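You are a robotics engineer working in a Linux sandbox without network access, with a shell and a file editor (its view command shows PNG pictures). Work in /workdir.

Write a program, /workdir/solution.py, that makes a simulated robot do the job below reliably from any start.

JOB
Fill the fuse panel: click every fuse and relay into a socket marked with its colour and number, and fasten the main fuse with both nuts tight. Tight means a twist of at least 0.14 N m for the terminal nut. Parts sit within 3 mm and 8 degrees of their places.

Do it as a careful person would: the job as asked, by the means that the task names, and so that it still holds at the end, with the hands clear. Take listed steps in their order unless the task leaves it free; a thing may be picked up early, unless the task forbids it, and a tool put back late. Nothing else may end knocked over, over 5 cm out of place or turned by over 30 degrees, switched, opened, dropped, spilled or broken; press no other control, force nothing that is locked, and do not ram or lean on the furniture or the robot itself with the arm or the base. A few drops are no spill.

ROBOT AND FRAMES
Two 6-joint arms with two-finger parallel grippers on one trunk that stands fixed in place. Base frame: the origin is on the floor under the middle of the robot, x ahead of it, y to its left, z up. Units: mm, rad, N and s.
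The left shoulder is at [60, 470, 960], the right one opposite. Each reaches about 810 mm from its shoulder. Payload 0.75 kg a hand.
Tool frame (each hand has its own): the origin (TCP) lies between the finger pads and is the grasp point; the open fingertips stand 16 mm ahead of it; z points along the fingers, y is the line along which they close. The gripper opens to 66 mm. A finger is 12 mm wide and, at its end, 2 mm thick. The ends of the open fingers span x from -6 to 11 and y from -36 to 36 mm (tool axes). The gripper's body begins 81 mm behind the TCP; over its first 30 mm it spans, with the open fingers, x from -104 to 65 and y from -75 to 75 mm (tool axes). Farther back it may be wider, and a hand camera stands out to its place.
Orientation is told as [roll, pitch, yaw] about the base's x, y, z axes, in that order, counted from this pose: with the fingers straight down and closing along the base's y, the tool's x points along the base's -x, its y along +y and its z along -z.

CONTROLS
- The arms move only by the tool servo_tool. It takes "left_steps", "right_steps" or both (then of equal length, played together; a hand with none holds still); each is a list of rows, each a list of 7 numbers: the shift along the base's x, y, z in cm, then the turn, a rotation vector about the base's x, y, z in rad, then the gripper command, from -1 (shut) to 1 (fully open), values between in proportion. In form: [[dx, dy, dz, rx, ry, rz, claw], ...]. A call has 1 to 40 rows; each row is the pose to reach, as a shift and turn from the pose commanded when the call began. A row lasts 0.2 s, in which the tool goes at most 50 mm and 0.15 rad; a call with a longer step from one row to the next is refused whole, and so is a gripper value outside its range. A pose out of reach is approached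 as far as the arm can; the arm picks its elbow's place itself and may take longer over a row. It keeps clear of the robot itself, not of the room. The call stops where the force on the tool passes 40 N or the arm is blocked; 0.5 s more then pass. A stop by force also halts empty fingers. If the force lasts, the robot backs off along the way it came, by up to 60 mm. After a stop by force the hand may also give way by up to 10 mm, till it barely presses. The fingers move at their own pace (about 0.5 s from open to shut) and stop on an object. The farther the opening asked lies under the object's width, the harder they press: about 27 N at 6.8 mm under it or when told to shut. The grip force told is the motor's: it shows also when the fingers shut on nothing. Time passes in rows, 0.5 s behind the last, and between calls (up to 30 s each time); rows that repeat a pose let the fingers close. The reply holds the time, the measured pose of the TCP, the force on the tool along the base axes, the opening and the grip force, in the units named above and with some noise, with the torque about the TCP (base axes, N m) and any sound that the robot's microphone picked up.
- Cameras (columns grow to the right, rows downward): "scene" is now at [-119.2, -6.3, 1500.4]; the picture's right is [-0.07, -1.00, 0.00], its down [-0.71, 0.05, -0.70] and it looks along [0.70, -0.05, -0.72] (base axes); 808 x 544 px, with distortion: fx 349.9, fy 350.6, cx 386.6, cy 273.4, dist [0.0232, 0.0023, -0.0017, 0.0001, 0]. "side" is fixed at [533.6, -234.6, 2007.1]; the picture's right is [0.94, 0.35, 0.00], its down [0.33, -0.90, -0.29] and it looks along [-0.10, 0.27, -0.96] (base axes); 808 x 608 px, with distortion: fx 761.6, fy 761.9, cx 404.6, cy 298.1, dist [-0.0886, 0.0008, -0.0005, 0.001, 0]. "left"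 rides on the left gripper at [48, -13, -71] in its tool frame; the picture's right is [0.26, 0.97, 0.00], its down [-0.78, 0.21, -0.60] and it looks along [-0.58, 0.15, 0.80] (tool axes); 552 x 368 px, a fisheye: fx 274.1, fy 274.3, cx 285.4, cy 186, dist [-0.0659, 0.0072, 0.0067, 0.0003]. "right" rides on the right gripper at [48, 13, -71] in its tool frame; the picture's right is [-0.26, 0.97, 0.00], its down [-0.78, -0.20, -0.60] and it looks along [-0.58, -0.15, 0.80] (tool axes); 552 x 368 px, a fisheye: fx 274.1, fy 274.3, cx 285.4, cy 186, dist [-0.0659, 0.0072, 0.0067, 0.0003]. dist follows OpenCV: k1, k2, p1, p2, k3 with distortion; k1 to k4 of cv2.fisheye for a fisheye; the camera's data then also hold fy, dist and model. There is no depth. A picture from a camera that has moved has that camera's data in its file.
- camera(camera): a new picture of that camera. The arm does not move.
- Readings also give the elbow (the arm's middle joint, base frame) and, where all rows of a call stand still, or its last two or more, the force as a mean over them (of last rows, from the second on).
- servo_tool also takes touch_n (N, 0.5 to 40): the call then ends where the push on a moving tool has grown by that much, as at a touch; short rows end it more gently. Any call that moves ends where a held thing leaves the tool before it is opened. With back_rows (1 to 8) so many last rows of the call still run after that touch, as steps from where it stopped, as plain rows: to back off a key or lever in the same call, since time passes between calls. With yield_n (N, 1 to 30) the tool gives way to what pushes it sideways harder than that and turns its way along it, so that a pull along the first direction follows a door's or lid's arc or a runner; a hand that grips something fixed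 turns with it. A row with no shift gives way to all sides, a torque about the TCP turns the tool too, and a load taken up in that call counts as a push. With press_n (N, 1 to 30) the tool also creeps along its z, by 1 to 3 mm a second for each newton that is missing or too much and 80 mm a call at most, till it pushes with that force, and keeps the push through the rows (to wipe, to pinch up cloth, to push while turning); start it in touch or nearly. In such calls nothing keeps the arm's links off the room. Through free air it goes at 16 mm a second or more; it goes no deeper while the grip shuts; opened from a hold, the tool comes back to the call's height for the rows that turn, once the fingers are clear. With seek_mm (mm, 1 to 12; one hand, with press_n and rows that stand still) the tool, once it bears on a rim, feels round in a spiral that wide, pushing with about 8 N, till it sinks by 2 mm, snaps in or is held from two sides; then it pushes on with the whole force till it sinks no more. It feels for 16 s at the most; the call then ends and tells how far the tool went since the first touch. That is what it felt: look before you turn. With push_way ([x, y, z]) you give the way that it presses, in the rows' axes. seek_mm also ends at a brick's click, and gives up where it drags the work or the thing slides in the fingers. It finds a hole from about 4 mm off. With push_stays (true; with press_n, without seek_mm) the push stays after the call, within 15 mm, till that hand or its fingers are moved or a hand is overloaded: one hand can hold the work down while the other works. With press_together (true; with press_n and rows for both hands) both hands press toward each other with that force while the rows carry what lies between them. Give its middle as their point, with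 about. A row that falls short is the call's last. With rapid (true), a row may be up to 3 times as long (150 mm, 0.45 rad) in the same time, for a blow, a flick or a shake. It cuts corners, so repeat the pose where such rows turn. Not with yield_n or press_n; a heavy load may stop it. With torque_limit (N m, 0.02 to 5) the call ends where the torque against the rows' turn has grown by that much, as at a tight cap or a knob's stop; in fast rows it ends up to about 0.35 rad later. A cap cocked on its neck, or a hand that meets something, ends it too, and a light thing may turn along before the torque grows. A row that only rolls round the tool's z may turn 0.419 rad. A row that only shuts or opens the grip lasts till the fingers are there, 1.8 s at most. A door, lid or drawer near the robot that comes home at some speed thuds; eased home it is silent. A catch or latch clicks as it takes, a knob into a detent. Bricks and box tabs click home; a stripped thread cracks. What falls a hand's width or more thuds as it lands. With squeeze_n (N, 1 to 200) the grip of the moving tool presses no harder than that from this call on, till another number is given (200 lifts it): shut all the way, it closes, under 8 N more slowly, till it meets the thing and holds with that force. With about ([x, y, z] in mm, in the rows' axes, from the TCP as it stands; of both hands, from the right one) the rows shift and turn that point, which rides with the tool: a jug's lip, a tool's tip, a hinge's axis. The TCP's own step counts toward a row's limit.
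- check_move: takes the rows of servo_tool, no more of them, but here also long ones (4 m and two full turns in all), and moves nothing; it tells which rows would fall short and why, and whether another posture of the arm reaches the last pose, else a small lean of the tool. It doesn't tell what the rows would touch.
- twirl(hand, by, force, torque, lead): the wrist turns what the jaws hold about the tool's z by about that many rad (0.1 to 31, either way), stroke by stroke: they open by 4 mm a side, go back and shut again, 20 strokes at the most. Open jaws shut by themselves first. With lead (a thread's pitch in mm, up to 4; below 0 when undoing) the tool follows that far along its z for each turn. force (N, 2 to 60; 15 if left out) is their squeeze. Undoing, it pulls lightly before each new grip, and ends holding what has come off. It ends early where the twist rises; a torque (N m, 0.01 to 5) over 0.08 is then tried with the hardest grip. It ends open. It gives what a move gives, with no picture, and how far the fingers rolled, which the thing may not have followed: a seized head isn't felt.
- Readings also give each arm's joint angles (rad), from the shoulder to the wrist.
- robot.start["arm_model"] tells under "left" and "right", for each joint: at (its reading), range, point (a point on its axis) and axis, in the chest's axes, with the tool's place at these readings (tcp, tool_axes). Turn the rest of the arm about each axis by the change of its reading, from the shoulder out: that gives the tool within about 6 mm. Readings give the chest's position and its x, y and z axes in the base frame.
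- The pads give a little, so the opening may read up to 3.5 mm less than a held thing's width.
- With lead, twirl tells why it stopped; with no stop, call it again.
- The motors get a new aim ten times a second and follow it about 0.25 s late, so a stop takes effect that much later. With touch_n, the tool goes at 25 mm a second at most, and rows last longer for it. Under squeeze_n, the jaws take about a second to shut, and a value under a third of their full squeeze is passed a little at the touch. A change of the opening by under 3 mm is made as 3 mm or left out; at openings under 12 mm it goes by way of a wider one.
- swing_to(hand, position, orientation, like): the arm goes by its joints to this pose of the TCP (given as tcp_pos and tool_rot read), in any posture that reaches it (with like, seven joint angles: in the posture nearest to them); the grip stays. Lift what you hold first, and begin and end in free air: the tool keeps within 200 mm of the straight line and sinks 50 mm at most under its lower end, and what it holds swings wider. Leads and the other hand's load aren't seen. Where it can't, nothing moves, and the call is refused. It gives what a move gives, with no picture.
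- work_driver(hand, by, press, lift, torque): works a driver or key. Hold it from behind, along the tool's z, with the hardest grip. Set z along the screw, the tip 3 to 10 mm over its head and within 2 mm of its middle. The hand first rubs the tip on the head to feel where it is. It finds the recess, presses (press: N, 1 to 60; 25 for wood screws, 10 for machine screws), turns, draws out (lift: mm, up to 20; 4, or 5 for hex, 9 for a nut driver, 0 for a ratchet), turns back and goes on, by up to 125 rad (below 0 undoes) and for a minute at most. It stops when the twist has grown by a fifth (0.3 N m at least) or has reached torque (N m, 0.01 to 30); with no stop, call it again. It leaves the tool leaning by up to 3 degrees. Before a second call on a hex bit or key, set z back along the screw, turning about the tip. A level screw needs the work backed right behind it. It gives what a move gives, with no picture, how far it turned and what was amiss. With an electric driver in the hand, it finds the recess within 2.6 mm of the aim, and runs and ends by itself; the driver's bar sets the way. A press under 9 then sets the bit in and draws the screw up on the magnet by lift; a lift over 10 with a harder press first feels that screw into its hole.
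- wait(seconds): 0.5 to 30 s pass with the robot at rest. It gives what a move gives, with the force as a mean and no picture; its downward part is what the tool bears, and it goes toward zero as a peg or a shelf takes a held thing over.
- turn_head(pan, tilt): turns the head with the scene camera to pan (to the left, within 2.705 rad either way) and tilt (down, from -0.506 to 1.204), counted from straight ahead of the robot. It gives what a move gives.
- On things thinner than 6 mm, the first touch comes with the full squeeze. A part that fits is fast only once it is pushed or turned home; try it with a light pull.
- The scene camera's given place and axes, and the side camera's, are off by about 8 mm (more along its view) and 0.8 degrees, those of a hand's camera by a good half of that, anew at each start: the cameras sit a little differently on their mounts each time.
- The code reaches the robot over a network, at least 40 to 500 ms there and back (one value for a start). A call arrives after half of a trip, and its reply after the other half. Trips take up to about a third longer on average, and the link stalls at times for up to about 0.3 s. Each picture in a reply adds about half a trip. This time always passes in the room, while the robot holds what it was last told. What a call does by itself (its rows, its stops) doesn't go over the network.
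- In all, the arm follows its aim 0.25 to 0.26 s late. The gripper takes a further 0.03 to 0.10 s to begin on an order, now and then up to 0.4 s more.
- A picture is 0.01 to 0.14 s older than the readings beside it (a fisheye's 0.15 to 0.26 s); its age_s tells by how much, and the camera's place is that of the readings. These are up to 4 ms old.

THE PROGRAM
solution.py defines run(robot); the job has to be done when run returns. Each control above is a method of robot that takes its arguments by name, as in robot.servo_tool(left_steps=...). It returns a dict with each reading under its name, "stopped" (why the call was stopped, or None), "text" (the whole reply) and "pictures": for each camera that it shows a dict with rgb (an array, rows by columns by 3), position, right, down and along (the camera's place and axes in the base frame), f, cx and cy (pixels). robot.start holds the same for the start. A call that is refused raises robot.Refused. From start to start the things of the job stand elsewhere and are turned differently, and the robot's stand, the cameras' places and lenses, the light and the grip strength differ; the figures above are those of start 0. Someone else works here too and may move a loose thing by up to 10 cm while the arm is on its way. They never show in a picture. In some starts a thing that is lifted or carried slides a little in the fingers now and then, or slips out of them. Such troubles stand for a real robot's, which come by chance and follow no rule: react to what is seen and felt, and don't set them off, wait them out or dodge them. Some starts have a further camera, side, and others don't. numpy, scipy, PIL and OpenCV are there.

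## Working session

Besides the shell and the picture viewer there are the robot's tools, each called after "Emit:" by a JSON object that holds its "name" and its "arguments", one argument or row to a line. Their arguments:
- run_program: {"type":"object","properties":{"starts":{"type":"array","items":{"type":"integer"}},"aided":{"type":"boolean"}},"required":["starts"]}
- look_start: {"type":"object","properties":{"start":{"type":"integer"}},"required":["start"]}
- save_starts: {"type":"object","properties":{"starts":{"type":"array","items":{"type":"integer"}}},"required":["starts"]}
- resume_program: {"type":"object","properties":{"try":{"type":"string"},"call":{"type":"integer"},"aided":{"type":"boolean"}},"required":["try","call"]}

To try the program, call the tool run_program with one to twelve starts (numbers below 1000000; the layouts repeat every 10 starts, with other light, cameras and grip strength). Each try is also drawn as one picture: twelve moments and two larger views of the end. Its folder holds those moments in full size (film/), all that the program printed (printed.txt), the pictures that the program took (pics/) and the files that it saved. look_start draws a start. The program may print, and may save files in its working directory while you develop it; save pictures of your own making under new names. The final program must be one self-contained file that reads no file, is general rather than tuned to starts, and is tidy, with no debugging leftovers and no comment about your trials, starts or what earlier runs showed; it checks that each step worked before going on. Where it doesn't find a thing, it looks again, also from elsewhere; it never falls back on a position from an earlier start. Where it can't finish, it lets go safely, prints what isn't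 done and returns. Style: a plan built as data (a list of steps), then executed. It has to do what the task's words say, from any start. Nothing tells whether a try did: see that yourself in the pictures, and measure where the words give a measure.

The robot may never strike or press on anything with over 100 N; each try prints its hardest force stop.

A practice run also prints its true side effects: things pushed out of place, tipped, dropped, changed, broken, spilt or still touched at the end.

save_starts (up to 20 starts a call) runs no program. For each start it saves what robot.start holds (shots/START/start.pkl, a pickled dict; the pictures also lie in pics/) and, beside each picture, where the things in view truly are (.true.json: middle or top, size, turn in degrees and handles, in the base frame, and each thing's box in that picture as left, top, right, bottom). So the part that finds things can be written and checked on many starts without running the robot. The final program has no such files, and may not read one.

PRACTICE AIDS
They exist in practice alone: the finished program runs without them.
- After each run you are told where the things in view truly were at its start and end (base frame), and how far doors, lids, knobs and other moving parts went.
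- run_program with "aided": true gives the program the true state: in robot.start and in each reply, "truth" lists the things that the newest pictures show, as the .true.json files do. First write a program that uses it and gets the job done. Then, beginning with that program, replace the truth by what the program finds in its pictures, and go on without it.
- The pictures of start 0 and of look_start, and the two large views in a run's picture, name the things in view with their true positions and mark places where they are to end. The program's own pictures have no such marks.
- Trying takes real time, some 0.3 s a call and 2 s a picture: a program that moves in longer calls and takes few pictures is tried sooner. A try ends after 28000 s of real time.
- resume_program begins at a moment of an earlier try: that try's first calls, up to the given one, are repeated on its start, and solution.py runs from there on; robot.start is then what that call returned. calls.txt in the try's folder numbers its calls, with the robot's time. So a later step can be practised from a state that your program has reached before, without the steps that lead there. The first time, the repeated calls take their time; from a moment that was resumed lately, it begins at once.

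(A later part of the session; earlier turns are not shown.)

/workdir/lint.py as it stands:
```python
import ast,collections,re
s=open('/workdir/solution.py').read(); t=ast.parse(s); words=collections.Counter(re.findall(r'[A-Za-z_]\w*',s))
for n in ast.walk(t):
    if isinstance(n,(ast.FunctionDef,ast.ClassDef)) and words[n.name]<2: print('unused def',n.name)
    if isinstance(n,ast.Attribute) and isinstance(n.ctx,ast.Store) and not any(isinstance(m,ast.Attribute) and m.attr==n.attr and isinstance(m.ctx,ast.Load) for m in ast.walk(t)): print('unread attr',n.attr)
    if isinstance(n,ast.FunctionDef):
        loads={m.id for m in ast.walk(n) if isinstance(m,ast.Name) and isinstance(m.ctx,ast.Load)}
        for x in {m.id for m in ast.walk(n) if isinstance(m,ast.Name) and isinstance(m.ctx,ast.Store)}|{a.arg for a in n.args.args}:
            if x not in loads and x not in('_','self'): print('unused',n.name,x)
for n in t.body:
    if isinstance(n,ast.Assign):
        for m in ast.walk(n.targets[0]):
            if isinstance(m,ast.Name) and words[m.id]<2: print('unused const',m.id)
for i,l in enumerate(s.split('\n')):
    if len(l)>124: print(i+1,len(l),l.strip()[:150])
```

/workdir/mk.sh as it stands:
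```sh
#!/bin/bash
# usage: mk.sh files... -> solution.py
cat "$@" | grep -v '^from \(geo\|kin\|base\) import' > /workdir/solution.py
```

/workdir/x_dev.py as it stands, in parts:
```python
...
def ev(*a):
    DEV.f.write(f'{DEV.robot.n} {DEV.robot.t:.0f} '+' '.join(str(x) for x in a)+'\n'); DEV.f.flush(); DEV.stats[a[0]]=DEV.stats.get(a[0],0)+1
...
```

```bash
cd /workdir; cat src/m_job.py; grep -n "def plan_strokes" -A70 src/g_plan.py
```

```text
# ----------------------------------------------------------------------------------------------
# The job: fitting.
# ----------------------------------------------------------------------------------------------

def socket_pose(index):
    kind, middle, _ = SOCKETS[index]
    return shift(*middle, -POCKET[kind])


class Wrench:
    """A hand that turns a nut on its stud: it grips, swings round the stud, opens and swings back."""

    def __init__(self, eyes, nut):
        self.eyes, self.nut = eyes, nut
        self.arm, self.G, self.azimuths, self.opening = plan_strokes(eyes.room, eyes.arms, nut)
        # For either end of a stroke: the robot's base as the picture there has it, and what makes up for the arm's lag.
        self.bases, self.leads = [], np.zeros((2, 3))

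    def tools(self):
        return [shift(self.nut.home[:3, 3]) @ pose(rz(azimuth)) @ self.G for azimuth in self.azimuths]

    def on_stud(self, view):
        """Whether the picture bears the nut out; if not, it is looked for, and counts as loose unless it is there."""
        nut, home = self.nut, self.nut.home
        if self.eyes.track(nut, [view], 0.3, 0.36):
            return True
        nut.home = None
        self.eyes.find(nut, home[:3, 3])
        if norm((nut.T - home)[:2, 3]) > 3 or nut.T[2, 2] < 0.95:
            raise Trouble("the nut is not on its stud")
        nut.home = shift(*home[:2, 3], nut.T[2, 3])
        return False

    def engage(self):
        arm = self.arm
        for _ in range(3):
            view = self.eyes.approach(arm, above(self.tools()[0], 15), self.opening)
            if self.on_stud(view) and descend(arm, self.tools()[0])[2] < 4:
                self.bases = [arm.local @ inv(arm.base)] * 2
                return
        raise Trouble("the fingers do not get down to the nut")

    def measure(self, end):
        """Takes the panel's place and the nut's height from a picture at one end of the stroke."""
        arm, nut, view = self.arm, self.nut, self.eyes.look(self.arm)
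        self.bases[end] = arm.local @ inv(arm.base) if view.placed else self.bases[0]
        T, fit = fit_part("nut", nut.home, [view], self.eyes.room.solids(nut), nut.home, NUT_DOUBT)
        if fit.support > 0.42 and view.placed:
            nut.T = nut.home = above(nut.home, 0.75 * (T - nut.home)[2, 3])
        elif fit.support <= 0.42 and not view.placed:
            raise Trouble("the panel has moved under the hand")

    def swing(self, end):
        """Goes round the stud to one end of the stroke."""
        arm, path = self.arm, []
        for share, T in zip(np.linspace(0, 1, len(self.azimuths)), self.tools()[::2 * end - 1]):
            arm.local = blend(self.bases[1 - end], self.bases[end], share) @ arm.base
            path.append(arm.joints_for(shift(share * self.leads[end]) @ T))
        arm.follow(path, 26)

    def strain(self):
        """Rolls the hand a little farther, so that shut fingers slip on a nut that is fast; returns the twist read."""
        arm = self.arm
        if arm.play([arm.command @ pose(rz(angle)) for angle in (0.02, 0.04)]):
            arm.anchor()
            raise Trouble("the fingers have come off the nut")
        return -np.dot(arm.reply[arm.side + "_moment"], arm.read[:3, 2])

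    def correct(self, end):
        """Learns from where a swing with open fingers has ended; a hand on the nut tells nothing of its lag."""
        self.leads[end] = np.clip(self.leads[end] - 0.6 * miss(self.arm, self.tools()[-end]), -5, 5)

    def stroke(self, gripping, feeling, looking):
        """One clockwise swing and the way back; returns the twist at its end, if that is felt for."""
        arm = self.arm
        if gripping:
            arm.grip(0)
            if not 15 < arm.opening < 26:
                raise Trouble(f"the fingers closed to {arm.opening:.0f} mm on the nut")
        self.swing(1)
        felt = self.strain() if feeling else None
        if gripping:
            arm.grip(self.opening)
        if looking:
            self.measure(1)
        if not gripping:
            self.correct(1)
        self.swing(0)
        if looking:
            self.measure(0)
        self.correct(0)
        return felt

    def tighten(self):
        """Turns the nut till it has long gone no lower and the fingers slip on it; returns the twist that it bears."""
        self.engage()
        idle, heights, borne = [self.stroke(False, True, True) for _ in range(3)], [], []
        per_turn = 2 * np.pi / abs(self.azimuths[-1] - self.azimuths[0])
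        due = per_turn * max(0.0, self.nut.home[2, 3] - NUT_SEAT) / PITCH
        lap = int(1.3 * per_turn)
        for count in range(int(due) + 3 * lap + 10):
            if norm(miss(self.arm, self.tools()[0])) > 3:
                idle.append(self.stroke(False, True, True))
                continue
            heights.append(self.nut.home[2, 3] - NUT_SEAT)
            down = len(heights) > due + lap and heights[-1] < 1.2 and heights[-lap] - heights[-1] < PITCH / 2
            felt = self.stroke(True, down, count % round(0.5 + per_turn / 4) == 0)
            borne += [felt] if down else []
            if len(borne) >= 5 and (twist_felt := np.median(borne[-5:]) - np.median(idle)) > TIGHT:
                self.arm.glide(above(self.arm.tool, 25), 8)
                return twist_felt
        raise Trouble("the nut does not come tight")


class Job(Hands):
    desperate = False                       # whether a part may be slid without knowing that it will help

    def fit_one(self, kind, colour, goal, finish):
        """Brings the handiest loose part of a kind and colour into a place."""
        goals = alike(kind, goal)
        loose = [part for part in self.room.parts if (part.kind, part.colour) == (kind, colour) and part.home is None]
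        if len(loose) > 1:
            loose.sort(key=lambda part: 2000 if part.T is None else min(1000, route(self.room, self.arms, part, goals)[1]))
        self.bring(loose[0], goals, finish, self.desperate)

    def offer(self, part, goal, height):
        """Lowers the part to this height over its goal; a little to either side, if that has failed before."""
        arm = part.arm
        offset = DITHER[part.tries % len(DITHER)] * unit(np.cross(arm.tool[:3, 1], EZ))
        part.tries, arm.clicked = part.tries + 1, False
        arm.glide(shift(offset + height * EZ) @ goal @ inv(part.H), 4)

    def press(self, part, goal, force, seek=None):
        """Pushes the part down, feeling for the hole or else holding it upright; returns its height over the goal."""
        arm = part.arm
        if seek:
            arm.seek(force, seek)
        else:
            arm.bear_down(shift((part.T - goal)[:3, 3] * (1, 1, 0)) @ goal @ inv(part.H), force)
        arm.anchor()
        part.T = arm.tool @ part.H
        return part.T[2, 3] - goal[2, 3]

    def lift_off(self, part, goal, height):
        """Draws a part that has not gone in straight up again, and sees how the pushing has left it in the fingers."""
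        arm = part.arm
        arm.glide(above(arm.tool, height + goal[2, 3] - (arm.tool @ part.H)[2, 3]), 5)
        self.gauge(part, 0.25)

    def click_in(self, part, goal):
        entry = POCKET[part.kind] + PINS[part.kind]
        contact = POCKET[part.kind] if part.kind == "cartridge" else PINS[part.kind]
        if not self.hover(part, goal, entry + 5):
            return False
        self.offer(part, goal, contact - 1)
        for force, seek in ((20, 3), (26, None), (32, None)):
            height = self.press(part, goal, force, seek)
            if part.arm.clicked and height < 6:
                self.release(part)
                part.T = part.home = goal
                return True
            if not -7 < height < contact - 4.5:
                break
        self.lift_off(part, goal, entry + 8)
        return False

    def plug(self, index):
        self.fit_one(SOCKETS[index][0], self.room.labels[index], socket_pose(index), self.click_in)

    def lower_onto_studs(self, part, goal):
        """Lowers the main fuse or a nut over the studs and lets go once it has slid down them."""
        contact = STUD_TOP - goal[2, 3] - (2 if part.kind == "main" else 0)
        if not self.hover(part, goal, contact + 7):
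            return False
        self.offer(part, goal, contact - 1)
        for _ in range(2):
            height = self.press(part, goal, 8 if part.kind == "main" else 5, 2.5)
            self.gauge(part)
            if norm((part.T - goal)[:2, 3]) > 2.7:
                break
            if height < 3 and (part.T - goal)[2, 3] < 3.5:
                self.release(part)
                part.T = part.home = goal
                return True
        self.lift_off(part, goal, contact + 10)
        return False

    def mount(self):
        self.fit_one("main", "black", MAIN_HOME, self.lower_onto_studs)

    def nut_on(self, stud):
        return next((part for part in self.room.parts if part.kind == "nut" and part.home is not None
                     and norm(part.home[:2, 3] - STUDS[stud]) < 5), None)

    def fasten(self, stud):
        if self.nut_on(stud) is None:
            self.fit_one("nut", "brass", shift(*STUDS[stud], NUT_START), self.lower_onto_studs)
        twist_felt = Wrench(self, self.nut_on(stud)).tighten()
        print(f"Nut {stud + 1} is down, and holds against {twist_felt:.2f} N m.")

    def clear_away(self):
        self.empty_hands()
        if self.busy:
            self.withdraw(self.busy)
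        self.busy = None


# The job as stages: whether the later ones depend on it, and its steps as (text, action, arguments).
PLAN = [
    (True, [("find the panel", Job.find_panel)]),
    (True, [(f"calibrate the {side} arm", Job.calibrate, side) for side in ("left", "right")]),
    (True, [("read the labels", Job.read_labels)]),
    (True, [("find the parts", Job.find_parts)]),
    (False, [(f"click a {SOCKETS[index][0]} into socket {index + 1}", Job.plug, index)
             for index in (*range(7, -1, -1), *range(16, 12, -1), *range(12, 7, -1))]),
    (True, [("put the main fuse on its studs", Job.mount)]),
    (False, [(f"fasten nut {stud + 1}", Job.fasten, stud) for stud in (0, 1)]),
]
LAST_STEP = ("clear the hands away", Job.clear_away)


def attempt(job, step):
    """Runs one step; returns None if it worked, else what went wrong, with the hands empty and clear."""
    _, action, *arguments = step
    try:
        action(job, *arguments)
        return None
    except Exception as trouble:
        for remedy in (job.back_off, job.empty_hands) if job.busy else ():
                remedy()
        return str(trouble)


def work_through(job, steps):
    """Tries the steps in turn, and those that fail again after the others; returns what is left, with the reasons."""
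    undone = dict.fromkeys(steps)
    for turn in range(3):
        job.desperate = turn > 0
        undone = {step: reason for step in undone if (reason := attempt(job, step))}
    return undone


def run(robot):
    job, undone, blocked = Job(robot), {}, False
    for vital, steps in PLAN:
        left = dict.fromkeys(steps, "an earlier step is missing") if blocked else work_through(job, steps)
        blocked = blocked or (vital and bool(left))
        undone |= left
    undone |= work_through(job, [LAST_STEP])
    for (text, *_), reason in undone.items():
        print(f"Not done: {text} ({reason}).")
352:def plan_strokes(room, arms, nut):
353-    """How to turn a nut on its stud: the arm, the grasp, the azimuths of one clockwise stroke, and the opening."""
354-    best = (np.inf,)
355-    angles, down = np.arange(1.3, -1.31, -0.1), shift(*nut.T[:2, 3], NUT_SEAT)
356-    for arm, lean, low, opening in itertools.product(arms, np.arange(0.4, 0.9, 0.07), (True, False), (31, 28)):
357-        R, azimuths = leaning(0, lean, low), angles + heading(arm.shoulder - down[:3, 3])
358-        G = pose(R, (0, 0, 12.5) - R @ (FINGERTIP - 2 * EZ))
359-        tools = np.array([down @ pose(rz(azimuth)) @ G for azimuth in azimuths])
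360-        slack = arm.slack(tools)
361-        gap = room.gaps(apply_each(tools, finger_points(opening, np.arange(16.0, 4, -2), 5).reshape(-1, 3)), nut).min(1)
362-        cost = np.where(slack > 3, 2 * np.exp(-np.abs(slack) / 9), np.inf) + room.crowding(arm, tools, opening, nut)
363-        cost += 12 / (1 + np.exp(3 * (gap - 1.7)))
364-        for count in range(4, 17):
365-            worst = np.lib.stride_tricks.sliding_window_view(cost, count).max(1)
366-            total = worst.min() + 60 / count + 2 * lean + 0.5 * (opening < 31) + 0.7 * (not low)
367-            best = min(best, (total, arm, G, azimuths[worst.argmin():][:count], opening), key=first)
368-    if np.isinf(best[0]):
369-        raise Trouble("there is no room to turn the nut")
370-    return best[1:]
371-
372-
```

```bash
cd /workdir; ./mk.sh src/*.py && python3 lint.py; wc -l solution.py; grep -n "stroke" -B2 -A22 x_dev.py | head -90; cat k.py; grep -E "VARIANT|stroke" runs/036_start82/ev.txt | tail -24 | cut -c1-140; grep -il crack runs/*/calls.txt runs/*/ev.txt | head
```

```text
2395 solution.py
65-wrapm(Hands,'drag',pre=lambda j,p,d:ev('DRAG',p.name,r1(p.middle,0)),post=lambda r,x,j,p,d:ev('dragged',r1(p.middle,0)))
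66-wrapm(None,'plan_drag',post=lambda r,x,room,a,p,o:ev('dragplan',round(r[0],1),*(() if r[1] is None else (tdesc(r[1]),r1(r[2],0),o,'sl%.0f'%a.slack(r[1])))))
67:wrapm(None,'plan_strokes',post=lambda r,x,*a:ev('strokes',r[0].side,tdesc(r[1]),len(r[2]),r[3],r1(np.degrees(r[2][[0,-1]]),0)))
68-wrapm(Hands,'back_off',pre=lambda j:ev('BACKOFF','op',j.busy.opening))
69-wrapm(Eyes,'find',pre=lambda j,p,n,**k:ev('FIND',p.name,r1(n,0)),post=lambda r,x,j,p,n,**k:ev('found',r1(p.middle,0),r1(p.T[2,:3],2),p.level))
70-wrapm(Eyes,'follow_panel',pre=lambda j,M:ev('rebase',r6(M)))
71-wrapm(Eyes,'recheck_panel',pre=lambda j,a:ev('RECHECK'))
72-wrapm(None,'measure',post=lambda r,x,*a:DEV.m.append(r[0]))
73-wrapm(None,'detect',pre=lambda *a,**k:setattr(DEV,'m',[]),post=lambda r,x,p,*a,**k:ev('detect' if r else 'undetected',p.name,r1(sorted(DEV.m)[::-1][:3],2),*((r1(p.middle,0),r1(p.T[2,:3],2)) if r else ())))
74-wrapm(Eyes,'take_stock',post=lambda r,x,j,*a:ev('stock',len(j.views),[r1(h.T[:2,3],0)+'@%.0f'%np.degrees(heading(h.T[:3,0])) for h in j.room.holders],[p.name for p in j.room.parts if p.T is None]))
75-wrapm(Job,'press',pre=lambda j,p,g,*a,**k:r6(shift(-g[:3,3])@p.arm.tool@p.H@pose(g[:3,:3].T)),post=lambda r,x,j,p,g,*a,**k:ev('press',p.name,tdesc(p.arm.tool),x,'=>',r6(shift(-g[:3,3])@p.arm.tool@p.H@pose(g[:3,:3].T)),'CLICK' if p.arm.clicked else '','' if len(a)>1 and a[1] else 'plain','F',r1(DEV.robot.log[-2]['r'][p.arm.side+'_contact_force'],0),(DEV.robot.log[-2]['r']['stopped'] or '').split(': ',1)[-1].replace('it sank and bears again, or is held from two sides; the commanded pose is now the measured one','sank')[:70]))
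76-wrapm(Arm,'grip',post=lambda r,x,a,o:o==0 and a.load is None and not(DEV.view.fits and DEV.view.fits[-1][0]=='nut' and DEV.view.fits[-1][1][2,3]>3) and ev('grip','op',a.opening,'F',a.reply[a.side+'_grip_force'],r1(apply(a.tool,FINGERTIP))))
77-def _sw(r,x,w,end):
78-    if end==1: DEV.sw=(x,miss(w.arm,w.tools()[-1]),w.arm.opening,np.dot(w.arm.reply[w.arm.side+"_moment"],w.arm.read[:3,2])/w.arm.read[2,2])
79-def _st(r,x,w,g,fe,lo):
80-    f=[f for f in DEV.view.fits if f[0]=='nut']; x,e,op,tw=DEV.sw
81:    ev('stroke','z%.1f'%w.nut.home[2,3],'%d/%d'%f[-1][2:] if f else '-','tw%.2f'%tw,'op',op,'start',r1(x),'end',r1(e),'lead',r1(w.leads,0),'p%d/%d'%DEV.view.pf[:2],'' if r is None else 'roll %.2f'%r)
82-wrapm(Wrench,'swing',pre=lambda w,e:miss(w.arm,w.tools()[0]),post=_sw)
83:wrapm(Wrench,'stroke',post=_st)
84-wrapm(Job,'offer',post=lambda r,x,j,p,g,h:None)
85-def _tr(s,*a): Exception.__init__(s,*a); ev('TROUBLE',*a)
86-Trouble.__init__=_tr
87-_attempt,_run,_Job=attempt,run,Job
88-def attempt(job,step):
89-    if step[0] in DEV.done: return None
90-    if STOP_AT and STOP_AT in step[0] or DEV.robot.t>T_MAX: raise SystemExit
91-    def act(*a):
92-        try: step[1](*a)
93-        except Trouble: raise
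94-        except Exception: ev('CRASH',traceback.format_exc()[-900:]); raise
95-    checkpoint(job); ev('STEP',step[0]); r=_attempt(job,(step[0],act,*step[2:]))
96-    if r is None: DEV.done.append(step[0])
97-    else: ev('FAILED',step[0],r)
98-    return r
99-RESUME={}; STOP_AT=None; T_MAX=7000
100-def run(robot):
101-    DEV.robot=Rec(robot); DEV.f=open('ev.txt','w'); t=_time.time(); global Job
102-    key=RESUME.get('path')
103-    if key:
104-        job,DEV.done,DEV.robot.n=Up(open(key,'rb')).load(); Job=lambda r:job
105-        for p in job.room.parts: p.__dict__={**Part(0,0).__dict__,**p.__dict__}
T_MAX=5200
540 1017 stroke z6.8 33/61 tw0.15 op 18.6 start -0.7,0.1,-0.3 end 0.3,-0.1,0.1 lead -1,-0,1,-0,-0,1 p231/263 roll 0.27
545 1025 stroke z6.8 33/61 tw0.18 op 18.6 start -0.4,-0.1,0.6 end -0.2,-1.3,0.8 lead -1,-0,1,-0,-0,1 p231/263 roll 0.29
550 1034 stroke z6.8 33/61 tw0.21 op 18.6 start -0.6,-0.1,-0.2 end -0.3,0.1,0.0 lead -2,-0,1,-0,-0,1 p231/263 roll 0.23
551 1036 VARIANT 2.5 1.0
559 1046 stroke z6.8 33/59 tw0.16 op 30.6 start 0.5,-1.6,1.0 end 0.1,-0.4,2.5 lead -1,-0,1,-0,-0,-0 p222/254 roll 0.08
564 1053 stroke z6.9 33/56 tw0.17 op 30.6 start -0.5,-0.4,-0.2 end -0.8,-0.4,1.1 lead -1,0,-0,-1,0,-1 p221/253 roll 0.11
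621 1167 stroke z6.9 33/56 tw0.22 op 18.6 start -0.0,0.1,-1.1 end 1.2,0.8,0.0 lead -1,-0,0,-1,0,-1 p221/253 roll 0.28
626 1175 stroke z6.9 33/56 tw0.09 op 18.6 start 0.1,0.0,0.9 end 0.8,-1.7,1.7 lead -1,0,0,-1,0,-1 p221/253 roll 0.30
631 1184 stroke z6.9 33/56 tw0.28 op 18.6 start -0.2,-0.1,0.2 end 0.8,0.2,1.2 lead -1,-0,1,-1,0,-1 p221/253 roll 0.27
636 1192 stroke z6.9 33/56 tw0.18 op 18.6 start -0.9,0.8,-0.5 end 1.1,0.3,0.7 lead -2,-1,1,-1,0,-1 p221/253 roll 0.26
637 1194 VARIANT 4.5 2.0
645 1204 stroke z6.9 35/55 tw0.19 op 30.6 start -0.1,-1.7,1.2 end -1.7,-1.0,0.3 lead -1,-1,1,-1,-0,-1 p227/253 roll 0.08
650 1211 stroke z6.8 32/54 tw0.21 op 30.6 start -0.6,-0.1,-0.1 end -1.0,-0.4,1.1 lead -1,-1,1,-1,0,-1 p224/250 roll 0.07
714 1335 stroke z6.8 32/54 tw0.23 op 18.6 start -1.4,-0.6,0.1 end -0.9,-1.1,0.7 lead -1,-0,1,-1,0,-1 p224/250 roll 0.29
719 1343 stroke z6.8 32/54 tw0.28 op 18.9 start -1.8,0.1,-0.5 end -1.1,-1.4,0.3 lead -1,-0,1,-1,0,-1 p224/250 roll 0.28
724 1352 stroke z6.8 32/54 tw0.10 op 18.9 start -1.3,-0.8,0.2 end -1.1,-1.1,0.8 lead -2,-1,1,-1,0,-1 p224/250 roll 0.29
729 1360 stroke z6.8 32/54 tw0.29 op 18.9 start -1.5,-0.6,-0.1 end -0.9,-0.7,0.6 lead -1,-1,1,-1,0,-1 p224/250 roll 0.24
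730 1362 VARIANT 0 0
738 1372 stroke z6.8 35/53 tw0.04 op 30.6 start -0.1,0.7,-1.2 end -0.5,0.2,0.4 lead -1,-0,1,-1,0,-1 p223/256 roll 0.04
743 1379 stroke z6.8 31/56 tw0.23 op 30.6 start 0.4,-1.2,-0.0 end -0.9,-0.5,0.7 lead -1,-0,1,-1,0,-2 p223/256 roll 0.06
800 1496 stroke z6.8 31/56 tw0.30 op 18.9 start 0.4,-0.5,-0.6 end -0.3,-0.4,-0.4 lead -1,-0,1,-1,0,-2 p223/256 roll 0.30
805 1504 stroke z6.8 31/56 tw0.32 op 18.9 start -0.2,0.5,-0.3 end -0.2,-0.8,-0.2 lead -1,-1,1,-1,0,-2 p223/256 roll 0.26
810 1513 stroke z6.8 31/56 tw0.31 op 18.9 start -0.8,0.7,-0.2 end -0.1,0.3,-0.3 lead -1,-0,1,-1,0,-2 p223/256 roll 0.24
815 1521 stroke z6.8 31/56 tw0.31 op 18.9 start 0.3,-0.7,0.8 end -0.5,-1.8,0.7 lead -1,-0,1,-1,0,-2 p223/256 roll 0.30
```

```bash
cd /workdir; cat src/d_arm.py; cat t85.py; ls runs/035_start81; grep -n "NUT\|nut" src/b_model.py
```

```text
# ----------------------------------------------------------------------------------------------
# One arm: kinematics, self-calibration, and moves that make up for sag and friction.
# ----------------------------------------------------------------------------------------------

JOINTS = [0, 1, 3, 4, 5, 6]
MAX_REACH = 592.0
SETTLING_ROWS = 2                           # a picture is a little old: the arm has to be at rest before it is taken
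SOFTNESS = np.array([0.006, 0.005, 0.004, 0.017, 0.017, 0.055])     # how the joints give, rad per N m


class Kinematics:
    """Waist, shoulder, elbow and a roll-pitch-roll wrist; all angles are zero with the arm straight up."""

    def __init__(self, model, chest):
        points, tip = np.array(model["point"])[JOINTS] + chest, np.array(model["tcp"]) + chest
        self.shoulder = points[1]
        self.links = norm(np.diff([points[1], points[2], points[4], tip], axis=0), axis=1)
        q = self.inverse(pose(nearest_rotation(np.array(model["tool_axes"]).T), tip))
        sign = np.sign((self.jacobian(q)[3:].T * np.array(model["axis"])[JOINTS]).sum(1))
        zero = np.array(model["at"])[JOINTS] - sign * q
        self.limits = np.sort((np.array(model["range"])[JOINTS] - zero[:, None]) * sign[:, None], 1)

    def chain(self, q):
        R, p, axes, points = np.eye(3), self.shoulder, [], []
        for angle, axis, length in zip(q, (EZ, EY, EY, EZ, EY, EZ), (0, self.links[0], 0, self.links[1], 0, self.links[2])):
            axes.append(R @ axis)
            points.append(p)
            R = R @ rot(axis * angle)
            p = p + R[:, 2] * length
        return pose(R, p), np.array(axes), np.array(points)

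    def forward(self, q):
        return self.chain(q)[0]

    def jacobian(self, q):
        T, axes, points = self.chain(q)
        return np.vstack([np.cross(axes, T[:3, 3] - points).T, axes.T])

    def levers(self, q):
        """How the fingertips move with each joint, m per rad."""
        T, axes, points = self.chain(q)
        return np.cross(axes, apply(T, FINGERTIP) - points).T / 1000

    def wrist(self, T):
        return T[..., :3, 3] - T[..., :3, 2] * self.links[2] - self.shoulder

    def inverse(self, T):
        """Joint angles for a pose, or for each of a stack of poses."""
        (x, y, z), (a, b) = np.moveaxis(self.wrist(T), -1, 0), self.links[:2]
        waist = np.arctan2(y, x)
        elbow = np.arccos(np.clip((x * x + y * y + z * z - a * a - b * b) / (2 * a * b), -1, 1))
        lift = np.arctan2(np.hypot(x, y), z) - np.arctan2(b * np.sin(elbow), a + b * np.cos(elbow))
        forearm = Rotation.from_euler("ZY", np.stack([waist, lift + elbow], -1)).as_matrix()
        M = np.swapaxes(forearm, -1, -2) @ T[..., :3, :3]
        return np.stack([waist, lift, elbow, np.arctan2(M[..., 1, 2], M[..., 0, 2]),
                         np.arccos(np.clip(M[..., 2, 2], -1, 1)), np.arctan2(M[..., 2, 1], -M[..., 2, 0])], -1)

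    def reach(self, q):
        a, b = self.links[:2]
        return np.sqrt(a * a + b * b + 2 * a * b * np.cos(np.maximum(q[..., 2], 0)))

    def weight(self, q):
        """Rough torque of the arm's own weight on each joint, N m."""
        T, axes, points = self.chain(q)
        masses = ((2, (points[1] + points[2]) / 2, 0.8), (3, (points[2] + points[4]) / 2, 0.75),
                  (6, apply(T, (-15, 0, -115)), 0.9))
        torque = np.zeros(6)
        for carried_by, middle, mass in masses:
            torque[:carried_by] += (axes * np.cross(middle - points, -9.81e-3 * mass * EZ)).sum(1)[:carried_by]
        return torque


class Arm:
    def __init__(self, robot, side):
        self.robot, self.side = robot, side
        self.sign = 1 if side == "left" else -1
        self.clicked = False                # a click has been heard since this was last cleared
        start = robot.start
        self.kin = Kinematics(start["arm_model"][side], np.array(start["chest position"]))
        self.note(start)
        self.given_mount = inv(self.read) @ View(start["pictures"][side]).given
        self.command, self.claw = self.read, 1.0
        self.rest = pose(DOWN, (380, 500 * self.sign, 1020))
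        self.base = np.eye(4)               # the panel in the robot's base frame, as this arm has it
        self.offsets = np.zeros(6)          # true joint angles less those that are read
        self.hand = np.eye(4)               # the true tool frame in that of the arm's model
        self.mount = self.given_mount       # the camera in the tool's frame
        self.local = np.eye(4)              # what the latest picture adds to the calibration, in the world
        self.sightings, self.finger_fit = [], None
        self.neutral = None                 # the panel's grey in this hand's camera
        self.load = None                    # the part in the hand
        self.push = np.zeros(3)             # the force that the fingertips are to exert, in the base frame
        self.lags = []
        self.sag = np.array([0, 0.002, 0.004, 0.01, 0.01, 0.01])
        self.band = np.array([0.004, 0.013, 0.008, 0.003, 0.003, 0.005])
        self.bias = np.zeros(6)

    # -- readings

    def note(self, reply):
        self.reply = reply
        R = Rotation.from_euler("xyz", reply[self.side + "_tool_rot"]).as_matrix() @ DOWN
        self.read = pose(R, reply[self.side + "_tcp_pos"])
        self.opening = reply[self.side + "_opening"]
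        self.clicked |= "snap" in str(reply.get("heard", ""))

    @property
    def q(self):
        return self.kin.inverse(self.read)

    @property
    def shoulder(self):
        return apply(inv(self.base), self.kin.shoulder)

    def tool_at(self, q):
        return self.local @ inv(self.base) @ self.kin.forward(q + self.offsets) @ self.hand

    @property
    def tool(self):
        return self.tool_at(self.q)

    def place(self, q, tool):
        """Takes in where a picture shows the tool to be at these joint angles."""
        self.local = np.eye(4)
        self.local = tool @ inv(self.tool_at(q))

    def joints_for(self, T):
        return self.kin.inverse(self.base @ inv(self.local) @ T @ inv(self.hand)) - self.offsets

    def slack(self, T):
        """How far a pose lies inside the arm's reach and joint ranges, in mm or their like."""
        q = self.joints_for(T)
        stretch = np.maximum(self.kin.reach(q), norm(self.kin.wrist(self.base @ T), axis=-1) - 4)
        ranges = np.minimum(q - self.kin.limits[:, 0], self.kin.limits[:, 1] - q).min(-1) - 0.08
        return np.min([MAX_REACH - stretch, 150 * ranges, 150 * (q[..., 4] - 0.3), stretch - 230], 0)

    # -- pictures

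    def look(self):
        view = View(self.robot.camera(camera=self.side)["pictures"][self.side])
        view.q, view.opening, view.neutral = self.q, self.opening, self.neutral
        self.locate(view)
        return view

    def locate(self, view):
        """Gives a picture its pose in the world and masks the fingers in it."""
        view.tool, view.mount = self.tool_at(view.q), self.mount
        view.T = inv(view.tool @ self.mount)
        view.hidden = view.bare.copy()
        for finger in apply(inv(self.mount), finger_points(view.opening, FINGER[:, 0])[:, :, :4]):
            for a, b in zip(finger, finger[1:]):
                view.hidden |= view.cover(np.r_[a, b])

    def calibrate(self, base_guess):
        """Panel pose, joint offsets, hand and camera mount from all sightings of the panel and of the fingers."""
        prior = 1 / np.r_[40, 40, 30, 0.004, 0.004, 0.15, [0.035] * 6, [1.3] * 3, [0.004] * 3, [5.0] * 3, [0.008] * 3]
        self.local, one = np.eye(4), np.eye(6)
        for _ in range(6):
            now = np.r_[untwist(inv(base_guess) @ self.base), self.offsets, untwist(self.hand),
                        untwist(self.mount @ inv(self.given_mount))]
            blocks = []
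            for q, camera, root in self.sightings:
                tool, J = self.tool_at(q), self.kin.jacobian(q + self.offsets)
                J = np.kron(np.eye(2), (self.base @ tool)[:3, :3].T) @ J
                blocks.append(root @ np.c_[-adjoint(inv(tool)), J, one, one, untwist(inv(tool) @ camera @ inv(self.mount))])
            if self.finger_fit:
                seen, root = self.finger_fit
                blocks.append(root @ np.c_[np.zeros((6, 18)), one, untwist(seen @ inv(self.mount))])
            rows = np.concatenate([block / (1 + block[:, -1] @ block[:, -1] / 12) ** 0.25 for block in blocks])
            step = np.linalg.lstsq(np.r_[rows[:, :-1], np.diag(prior)], np.r_[rows[:, -1], -prior * now], rcond=None)[0]
            self.base, self.offsets = self.base @ twist(step[:6]), self.offsets + step[6:12]
            self.hand, self.mount = self.hand @ twist(step[12:18]), twist(step[18:]) @ self.mount

    # -- moves

    def play(self, commands, opening=None, **options):
        """Sends commanded poses (base frame) as rows; returns why the arm stopped, or None."""
        if opening is not None:
            self.claw = float(np.clip(2 * opening / FULL_OPENING - 1, -1, 1))
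        for start in range(0, len(commands), 40):
            batch = commands[start:start + 40]
            rows = [[*(T[:3, 3] - self.command[:3, 3]) / 10, *rotvec(T[:3, :3] @ self.command[:3, :3].T), self.claw]
                    for T in batch]
            reply = self.robot.servo_tool(**{self.side + "_steps": [[float(v) for v in row] for row in rows]}, **options)
            self.command = batch[-1]
            self.note(reply)
            if reply["stopped"]:
                self.command = self.read
                return reply["stopped"]
        return None

    def anchor(self):
        """Makes the commanded pose a known one that holds the arm where it is."""
        self.push = np.zeros(3)
        command = self.kin.forward(self.q + self.lead(self.q, 0))
        angles = Rotation.from_matrix(command[:3, :3] @ DOWN).as_euler("xyz")
        self.note(self.robot.swing_to(hand=self.side, position=command[:3, 3].tolist(), orientation=angles.tolist(),
                                      like=self.reply[self.side + "_joint angles"]))
        self.command = command

    def lead(self, q, way):
        """By how much the command has to lead each joint that moves that way."""
        return self.bias - self.sag * self.kin.weight(q) + self.band * way + SOFTNESS * (self.push @ self.kin.levers(q))

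    def learn(self, way):
        """Refits sag and friction to the lag of those joints that have just moved a clear way."""
        q = self.q
        self.lags = self.lags[-60:] + [(self.kin.weight(q), way, self.kin.inverse(self.command) - q)]
        weight, ways, lag = (np.array(column) for column in zip(*self.lags))
        for j in range(6):
            use = ways[:, j] != 0
            A = np.c_[np.ones(use.sum()), -weight[use, j], ways[use, j]] / 0.003
            prior = np.diag([1 / 0.004, 1 / (0.003 if j < 3 else 0.02), 1 / 0.003])
            guess = prior @ (0, 0.002, (0.004, 0.013, 0.008, 0.003, 0.003, 0.005)[j])
            fit = np.linalg.lstsq(np.r_[A, prior], np.r_[lag[use, j] / 0.003, guess], rcond=None)[0]
            self.bias[j], self.sag[j], self.band[j] = fit[0], fit[1], max(fit[2], 0.001)

    def follow(self, path, speed, opening=None):
        """Runs through joint angles (as read) at `speed` mm a row, leading each joint by its sag and friction."""
        path = np.array([self.q] + list(path))
        tools = [self.kin.forward(q) for q in path]
        cost = [max(norm(B[:3, 3] - A[:3, 3]) / speed, norm(rotvec(inv(A) @ B)) / min(0.13, speed / 200), 1e-6)
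                for A, B in zip(tools, tools[1:])]
        along = np.r_[0, np.cumsum(cost)]
        marks = np.linspace(0, along[-1], int(np.ceil(along[-1])) + 1)[1:]
        if along[-1] > 1.5:
            marks = np.r_[marks[:-1], along[-1] - 0.3, along[-1]]
        lag = self.kin.inverse(self.command) - path[0]
        previous, run, commands = path[0], np.zeros(6), []
        for mark in marks:
            q = np.array([np.interp(mark, along, column) for column in path.T])
            run = np.where((q - previous) * run < 0, 0, run) + q - previous
            lag = lag + self.lead(q, 0) - self.lead(previous, 0)
            lag = lag + np.clip(self.lead(q, np.sign(run)) - lag, -6 * np.abs(q - previous), 6 * np.abs(q - previous))
            commands.append(self.kin.forward(q + lag))
            previous = q
        stopped = self.play(self.spaced(commands) + commands[-1:] * SETTLING_ROWS, opening)
        if stopped:
            self.anchor()
            raise Trouble(f"the {self.side} arm was stopped: {stopped}")
        return np.sign(run) * (np.abs(run) > 0.03)

    def spaced(self, commands):
        """Adds rows where a step would be longer than allowed."""
        out, last = [], self.command
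        for T in commands:
            count = int(np.ceil(max(norm(T[:3, 3] - last[:3, 3]) / 48, norm(rotvec(inv(last) @ T)) / 0.145, 1e-9)))
            out += [blend(last, T, (i + 1) / count) for i in range(count)]
            last = T
        return out

    def line(self, A, B):
        count = int(max(norm(B[:3, 3] - A[:3, 3]) / 12, norm(rotvec(inv(A) @ B)) / 0.08)) + 1
        return [self.joints_for(blend(A, B, (i + 1) / count)) for i in range(count)]

    def glide(self, T, speed, opening=None):
        """Moves the tool along a straight line to a world pose."""
        self.follow(self.line(self.tool, T), speed, opening)

    def arc(self, a, b):
        count = int(np.abs(b - a).max() / 0.03) + 1
        return [a + (b - a) * (i + 1) / count for i in range(count)]

    def bear_down(self, T, force):
        """Aims at a pose, and as far beyond it as the joints give when the fingertips push straight down."""
        q, self.push = self.joints_for(T), -force * EZ
        start, end = self.kin.inverse(self.command), q + self.lead(q, -np.tanh(20 * self.kin.levers(q)[2]))
        shares = np.minimum(1, np.arange(1, force / 3 + 5) / (force / 3 + 2))
        if self.play(self.spaced([self.kin.forward(start + share * (end - start)) for share in shares])):
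            self.anchor()

    def seek(self, force, width):
        """Feels for a hole and pushes into it, the command going askew just as the joints give."""
        levers = self.kin.levers(self.q)
        way = -unit(levers @ (SOFTNESS * levers[2]))
        self.play([self.command] * 3, press_n=float(-force * way[2]), push_way=way.tolist(), seek_mm=width)

    def grip(self, opening):
        if self.play([self.command] * 2, opening):
            self.anchor()


import pickle,glob,numpy as np,sys,collections
rows=[]
for d in sorted(glob.glob('runs/03[0-4]_start*')):
    try: L=pickle.load(open(d+'/log.pkl','rb'))
    except Exception: continue
    log={e['n']:e for e in L['log']}
    ev=[l.split() for l in open(d+'/ev.txt')]
    tr=[]
    for i,e in enumerate(ev):
        if len(e)<3: continue
        if e[2]=='pick': pk=e; tr=[]
        if e[2] in('track','TRACKFAIL','detect'): tr.append(e)
        if e[2]=='grip' and i+1<len(ev) and ev[i+1][2]=='gauge':
            n=int(e[0]); h=pk[5]
            a,b=log[n]['r'],log[n+1]['r']
            key=h+'_steps'; cmd=log[n+1]['args'][key][-1][2]*10
            x,y,z=[float(v) for v in pk[7].split(',')]
            tray= y<-135 and pk[4] in('cartridge','relay','nut') 
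            rise=b[h+'_tcp_pos'][2]-a[h+'_tcp_pos'][2]
            g=ev[i+1][5].split('/')
            yaw=sum(float(t[7].split(',')[2]) for t in tr if t[2]=='track')
            sup=[round(int(t[5].split('/')[0])/max(1,int(t[5].split('/')[1])),2) for t in tr if t[2]=='track']
            rows.append((tray,d[5:],n,pk[4],h,pk[8],pk[9],round(rise,1),round(cmd,1),b[h+'_contact_force'][2],ev[i+1][5],round(yaw,1),sup))
T=[r for r in rows if r[0]]
print(len(T),'tray picks; rise pct',np.percentile([r[7] for r in T],[0,1,5,25,50,75,100]))
for r in sorted(T,key=lambda r:r[7])[:12]: print(r[1:])
print('by yaw');
for r in sorted([r for r in T if r[3]!='nut'],key=lambda r:-abs(r[11]))[:10]: print(r[1:])
print('by gauge')
for r in sorted(T,key=lambda r:int(r[10].split('/')[0])/max(1,int(r[10].split('/')[1])))[:8]: print(r[1:])
print('by support')
for r in sorted(T,key=lambda r:min(r[12]+[1]))[:10]: print(r[1:])
print(collections.Counter((r[3],r[4],r[5][-1]) for r in T))
T=[r for r in rows if not r[0]]
print(len(T),'other picks; rise pct',np.percentile([r[7] for r in T],[0,1,5,25,50,75,100]))
for r in sorted(T,key=lambda r:r[7])[:8]: print(r[1:])
c0.pkl
c113.pkl
c1241.pkl
c143.pkl
c167.pkl
c199.pkl
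c217.pkl
c248.pkl
c281.pkl
c30.pkl
c300.pkl
c333.pkl
c370.pkl
c389.pkl
c423.pkl
c471.pkl
c5.pkl
c507.pkl
c525.pkl
c53.pkl
c561.pkl
c597.pkl
c640.pkl
c657.pkl
c927.pkl
calls.txt
ev.txt
film
film.png
log.pkl
pics
printed.txt
solution.py
13:        "main": (17.0, 25.0, 14.0), "nut": (18.0, 18.0, 14.0)}
14:PINS = {"blade": 12.5, "cartridge": 0.0, "relay": 12.0, "main": 0.0, "nut": 0.0}
26:NUT_START, NUT_SEAT = 12.8, 6.8             # height of a nut where its thread takes, and where it is down
```

```bash
cd /workdir; cat > t86.py <<'E'
import glob,numpy as np,re
out=[]
for d in sorted(glob.glob('runs/03[3-5]_start*')):
    try: ev=[l.split() for l in open(d+'/ev.txt')]
    except Exception: continue
    cur=None
    for e in ev:
        if len(e)<3: continue
        if e[2]=='strokes': cur=dict(d=d[5:],desc=' '.join(e[3:7]),idle=[],free=[],seat=[],roll=[],rollidle=[]); out.append(cur)
        if e[2]=='stroke' and cur is not None:
            z=float(e[3][1:]); tw=float(e[5][2:]); op=float(e[7]); r=float(e[-1]) if e[-2]=='roll' else None
            if op>26:
                cur['idle'].append(tw); cur['rollidle']+=[r] if r is not None else []
            elif z>7.6: cur['free'].append(tw)
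            elif z<7.25 and r is None: cur['seat'].append(tw)
            if op<26 and r is not None: cur['roll'].append(r); cur['seat'].append(tw)
m=lambda a:'%5.2f±%.2f(%2d)'%(np.mean(a),np.std(a),len(a)) if len(a) else '      -       '
D=[]
for c in out:
    if len(c['free'])<5 or len(c['roll'])<3: continue
    s=c['seat'][-9:]
    D.append(np.mean(s)-np.mean(c['free']))
    print(c['d'],c['desc'][:34].ljust(34),'idle',m(c['idle']),'free',m(c['free']),'seat',m(s),'diff %.2f'%D[-1],'roll',m(c['roll']),m(c['rollidle']))
print(np.mean(D),np.std(D))
E
python3 t86.py; sed -n 1,40p src/b_model.py; grep -n "FINGER" src/a_geo.py src/b_model.py | head
```

```text
033_start62 left lean39l az-0 10               idle  0.14±0.05( 3) free  0.11±0.08(39) seat  0.32±0.13( 8) diff 0.22 roll  0.37±0.09( 8)  0.13±0.02( 3)
033_start62 right lean39l az-0 9               idle  0.06±0.01( 3) free -0.00±0.06(39) seat  0.03±0.05( 9) diff 0.03 roll  0.27±0.06( 9)  0.09±0.05( 3)
033_start63 left lean47l az-0 5                idle  0.08±0.04( 3) free  0.02±0.10(73) seat  0.04±0.12( 9) diff 0.03 roll  0.33±0.06(18)  0.08±0.03( 3)
033_start63 right lean47l az-0 8               idle  0.11±0.08( 3) free -0.05±0.06(45) seat -0.01±0.08( 9) diff 0.05 roll  0.27±0.08(10)  0.10±0.01( 3)
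033_start64 left lean27l az-0 12               idle  0.12±0.02( 3) free  0.07±0.04(29) seat  0.13±0.11( 7) diff 0.07 roll  0.24±0.05( 7)  0.09±0.03( 3)
033_start64 right lean39l az-0 10              idle  0.09±0.02( 3) free -0.06±0.04(35) seat  0.07±0.15( 8) diff 0.12 roll  0.29±0.08( 8)  0.06±0.01( 3)
033_start66 left lean27l az-0 12               idle  0.12±0.00( 3) free  0.08±0.04(31) seat  0.22±0.09( 7) diff 0.14 roll  0.24±0.05( 7)  0.11±0.00( 3)
033_start66 left lean35l az-0 10               idle  0.09±0.03( 3) free  0.06±0.07(35) seat  0.11±0.15( 9) diff 0.05 roll  0.24±0.05(10)  0.10±0.01( 3)
033_start69 left lean27l az-0 12               idle  0.10±0.01( 3) free  0.00±0.03(31) seat  0.19±0.12( 7) diff 0.19 roll  0.27±0.06( 7)  0.05±0.04( 3)
033_start69 left lean31l az-0 10               idle  0.09±0.04( 3) free  0.03±0.07(35) seat  0.12±0.15( 9) diff 0.10 roll  0.27±0.10( 9)  0.05±0.00( 3)
034_start70 left lean39l az-0 10               idle  0.18±0.01( 3) free  0.10±0.08(36) seat  0.28±0.04( 9) diff 0.19 roll  0.28±0.04( 9)  0.13±0.04( 3)
034_start70 right lean39l az-0 9               idle  0.05±0.02( 3) free -0.03±0.06(40) seat  0.16±0.04( 9) diff 0.18 roll  0.29±0.04( 6)  0.13±0.01( 3)
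034_start73 left lean47l az-0 5                idle  0.06±0.01( 3) free -0.07±0.07(80) seat  0.34±0.04( 9) diff 0.40 roll  0.41±0.04( 5)  0.10±0.04( 3)
034_start73 right lean43l az-0 8               idle  0.01±0.00( 3) free -0.03±0.04(45) seat  0.13±0.07( 9) diff 0.15 roll  0.29±0.05( 5)  0.07±0.08( 3)
034_start75 left lean39l az-0 10               idle  0.12±0.01( 3) free  0.11±0.06(38) seat  0.21±0.03( 9) diff 0.10 roll  0.24±0.04(28)  0.11±0.02( 3)
034_start75 right lean43l az-0 9               idle  0.08±0.01( 3) free -0.02±0.05(40) seat  0.04±0.06( 9) diff 0.06 roll  0.27±0.07( 5)  0.07±0.02( 3)
034_start77 left lean27l az-0 12               idle  0.11±0.01( 3) free  0.09±0.05(30) seat  0.25±0.04( 9) diff 0.16 roll  0.28±0.03( 5)  0.10±0.03( 3)
034_start77 left lean35l az-0 10               idle  0.08±0.01( 3) free  0.14±0.07(34) seat  0.29±0.06( 9) diff 0.15 roll  0.34±0.06( 5)  0.08±0.01( 3)
034_start78 left lean27l az-0 12               idle  0.08±0.01( 3) free  0.10±0.05(32) seat  0.23±0.02( 9) diff 0.12 roll  0.30±0.04( 5)  0.08±0.03( 3)
034_start78 left lean35l az-0 10               idle  0.10±0.04( 3) free  0.11±0.06(34) seat  0.33±0.04( 9) diff 0.23 roll  0.37±0.02( 5)  0.11±0.02( 3)
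035_start81 left lean27l az-0 12               idle  0.10±0.01( 3) free  0.09±0.05(30) seat  0.21±0.03( 9) diff 0.12 roll  0.25±0.01( 5)  0.07±0.02( 3)
035_start81 left lean31l az-0 10               idle  0.11±0.01( 3) free  0.08±0.04(34) seat  0.18±0.04( 9) diff 0.10 roll  0.23±0.02( 5)  0.06±0.02( 3)
035_start82 left lean39l az-0 9                idle  0.14±0.04( 3) free  0.05±0.08(42) seat  0.25±0.05( 9) diff 0.19 roll  0.27±0.05( 5)  0.10±0.02( 3)
035_start82 right lean39l az-0 9               idle  0.09±0.01( 3) free -0.01±0.05(40) seat  0.18±0.05( 9) diff 0.19 roll  0.31±0.07( 6)  0.13±0.04( 3)
035_start83 left lean47l az-0 5                idle  0.02±0.02( 3) free  0.05±0.08(80) seat  0.34±0.08( 9) diff 0.29 roll  0.43±0.05( 5)  0.09±0.02( 3)
035_start83 right lean43l az-0 8               idle  0.06±0.04( 3) free -0.00±0.07(48) seat  0.04±0.04( 9) diff 0.05 roll  0.27±0.08( 9)  0.10±0.02( 3)
035_start85 left lean39l az-0 10               idle  0.11±0.05( 5) free  0.07±0.09(36) seat  0.23±0.08( 9) diff 0.16 roll  0.28±0.06( 5)  0.10±0.01( 5)
035_start85 right lean39l az-0 9               idle  0.09±0.02( 3) free -0.01±0.04(40) seat  0.19±0.07( 9) diff 0.19 roll  0.34±0.03( 5)  0.12±0.01( 3)
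035_start86 left lean27l az-0 12               idle  0.11±0.00( 3) free  0.05±0.04(30) seat  0.18±0.05( 9) diff 0.13 roll  0.24±0.04( 5)  0.11±0.01( 3)
035_start86 left lean35l az-0 10               idle  0.14±0.00( 3) free  0.08±0.04(36) seat  0.38±0.05( 9) diff 0.30 roll  0.37±0.02( 5)  0.08±0.01( 3)
035_start89 left lean23l az-0 11               idle  0.10±0.02( 3) free  0.06±0.04(32) seat  0.26±0.03( 9) diff 0.21 roll  0.26±0.01( 5)  0.07±0.01( 3)
035_start89 left lean31l az-0 10               idle  0.10±0.01( 3) free  0.05±0.06(36) seat  0.28±0.06( 9) diff 0.23 roll  0.37±0.05( 5)  0.08±0.02( 3)
0.15338694307090478 0.08338806581061757
# ----------------------------------------------------------------------------------------------
# Dimensions of the panel, the parts and the gripper.
# ----------------------------------------------------------------------------------------------

BENCH = -30.0
HOLDER_TOP = -11.0
# The two wooden holders: size of the top, and middles of the slots in it.
HOLDERS = (((210.0, 112.0), [(x, y) for x in (35.8, -20.2, -76.2) for y in (40, 0, -40) if (x, y) != (35.8, -40)]),
           ((210.0, 134.0), []))

# Size of each body. A part's own frame has its origin under the middle of the body, as it is fitted.
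BODY = {"blade": (29.0, 9.0, 21.5), "cartridge": (15.0, 12.0, 28.0), "relay": (26.0, 22.0, 24.0),
        "main": (17.0, 25.0, 14.0), "nut": (18.0, 18.0, 14.0)}
PINS = {"blade": 12.5, "cartridge": 0.0, "relay": 12.0, "main": 0.0, "nut": 0.0}
SUNK = {"cartridge": 14.0, "relay": 12.0}        # how deep they stand in the tray
POCKET = {"blade": 7.0, "cartridge": 11.0, "relay": 3.0}

# Kind, socket middle and label middle.
SOCKETS = ([("blade", (-47.6, 105.25 - 29 * i), (-72.0, 105.3 - 29 * i)) for i in range(8)]
           + [("cartridge", (7.25, 107.7 - 29 * i), (-11.2, 107.7 - 29 * i)) for i in range(5)]
           + [("relay", (59.15, 84.7 - 54 * i), (36.17, 84.65 - 54 * i)) for i in range(4)])
LABELS = [(*label, 15.1, 24.1) for _, _, label in SOCKETS] + [(-14.7, -73.0, 9.1, 44.1)]
STUDS = np.array([(5.1, -48.1), (5.1, -98.1)])
STUD_TOP, COLLAR_TOP = 20.0, 5.0
MAIN_HOME = pose(rz(np.pi / 2), (*STUDS.mean(0), 3.0))
NUT_START, NUT_SEAT = 12.8, 6.8             # height of a nut where its thread takes, and where it is down
PITCH = 1.0
TIGHT = 0.15                                # N m

# Sections of a finger along the tool's z: z, x from, x to, y from, y to (y outward from the tip's face).
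FINGER = np.array([(16, -2.5, 7.5, 0.0, 1.7), (-20, -15.7, 15.0, 3.7, 17.3), (-40, -23.0, 20.0, 5.8, 25.0),
                   (-47, -26.0, 29.0, 6.0, 27.0), (-60, -29.0, 31.0, 6.0, 28.0), (-81, -21.0, 23.0, 6.0, 28.0)])
FINGERTIP = np.array([2.5, 0.0, 16.0])
FULL_OPENING = 66.0


def lines(spec):
    """Turns (from, to, outward, count) into an array of (point, tangent, outward) along edges."""
    out = []
    for a, b, outward, count in spec:
src/b_model.py:31:FINGER = np.array([(16, -2.5, 7.5, 0.0, 1.7), (-20, -15.7, 15.0, 3.7, 17.3), (-40, -23.0, 20.0, 5.8, 25.0),
src/b_model.py:33:FINGERTIP = np.array([2.5, 0.0, 16.0])
src/b_model.py:85:    return finger_points(opening, FINGER[:1, 0]).reshape(-1, 3)
src/b_model.py:90:    x0, x1, y0, y1 = (np.interp(-heights, -FINGER[:, 0], FINGER[:, k])[:, None] for k in range(1, 5))
```

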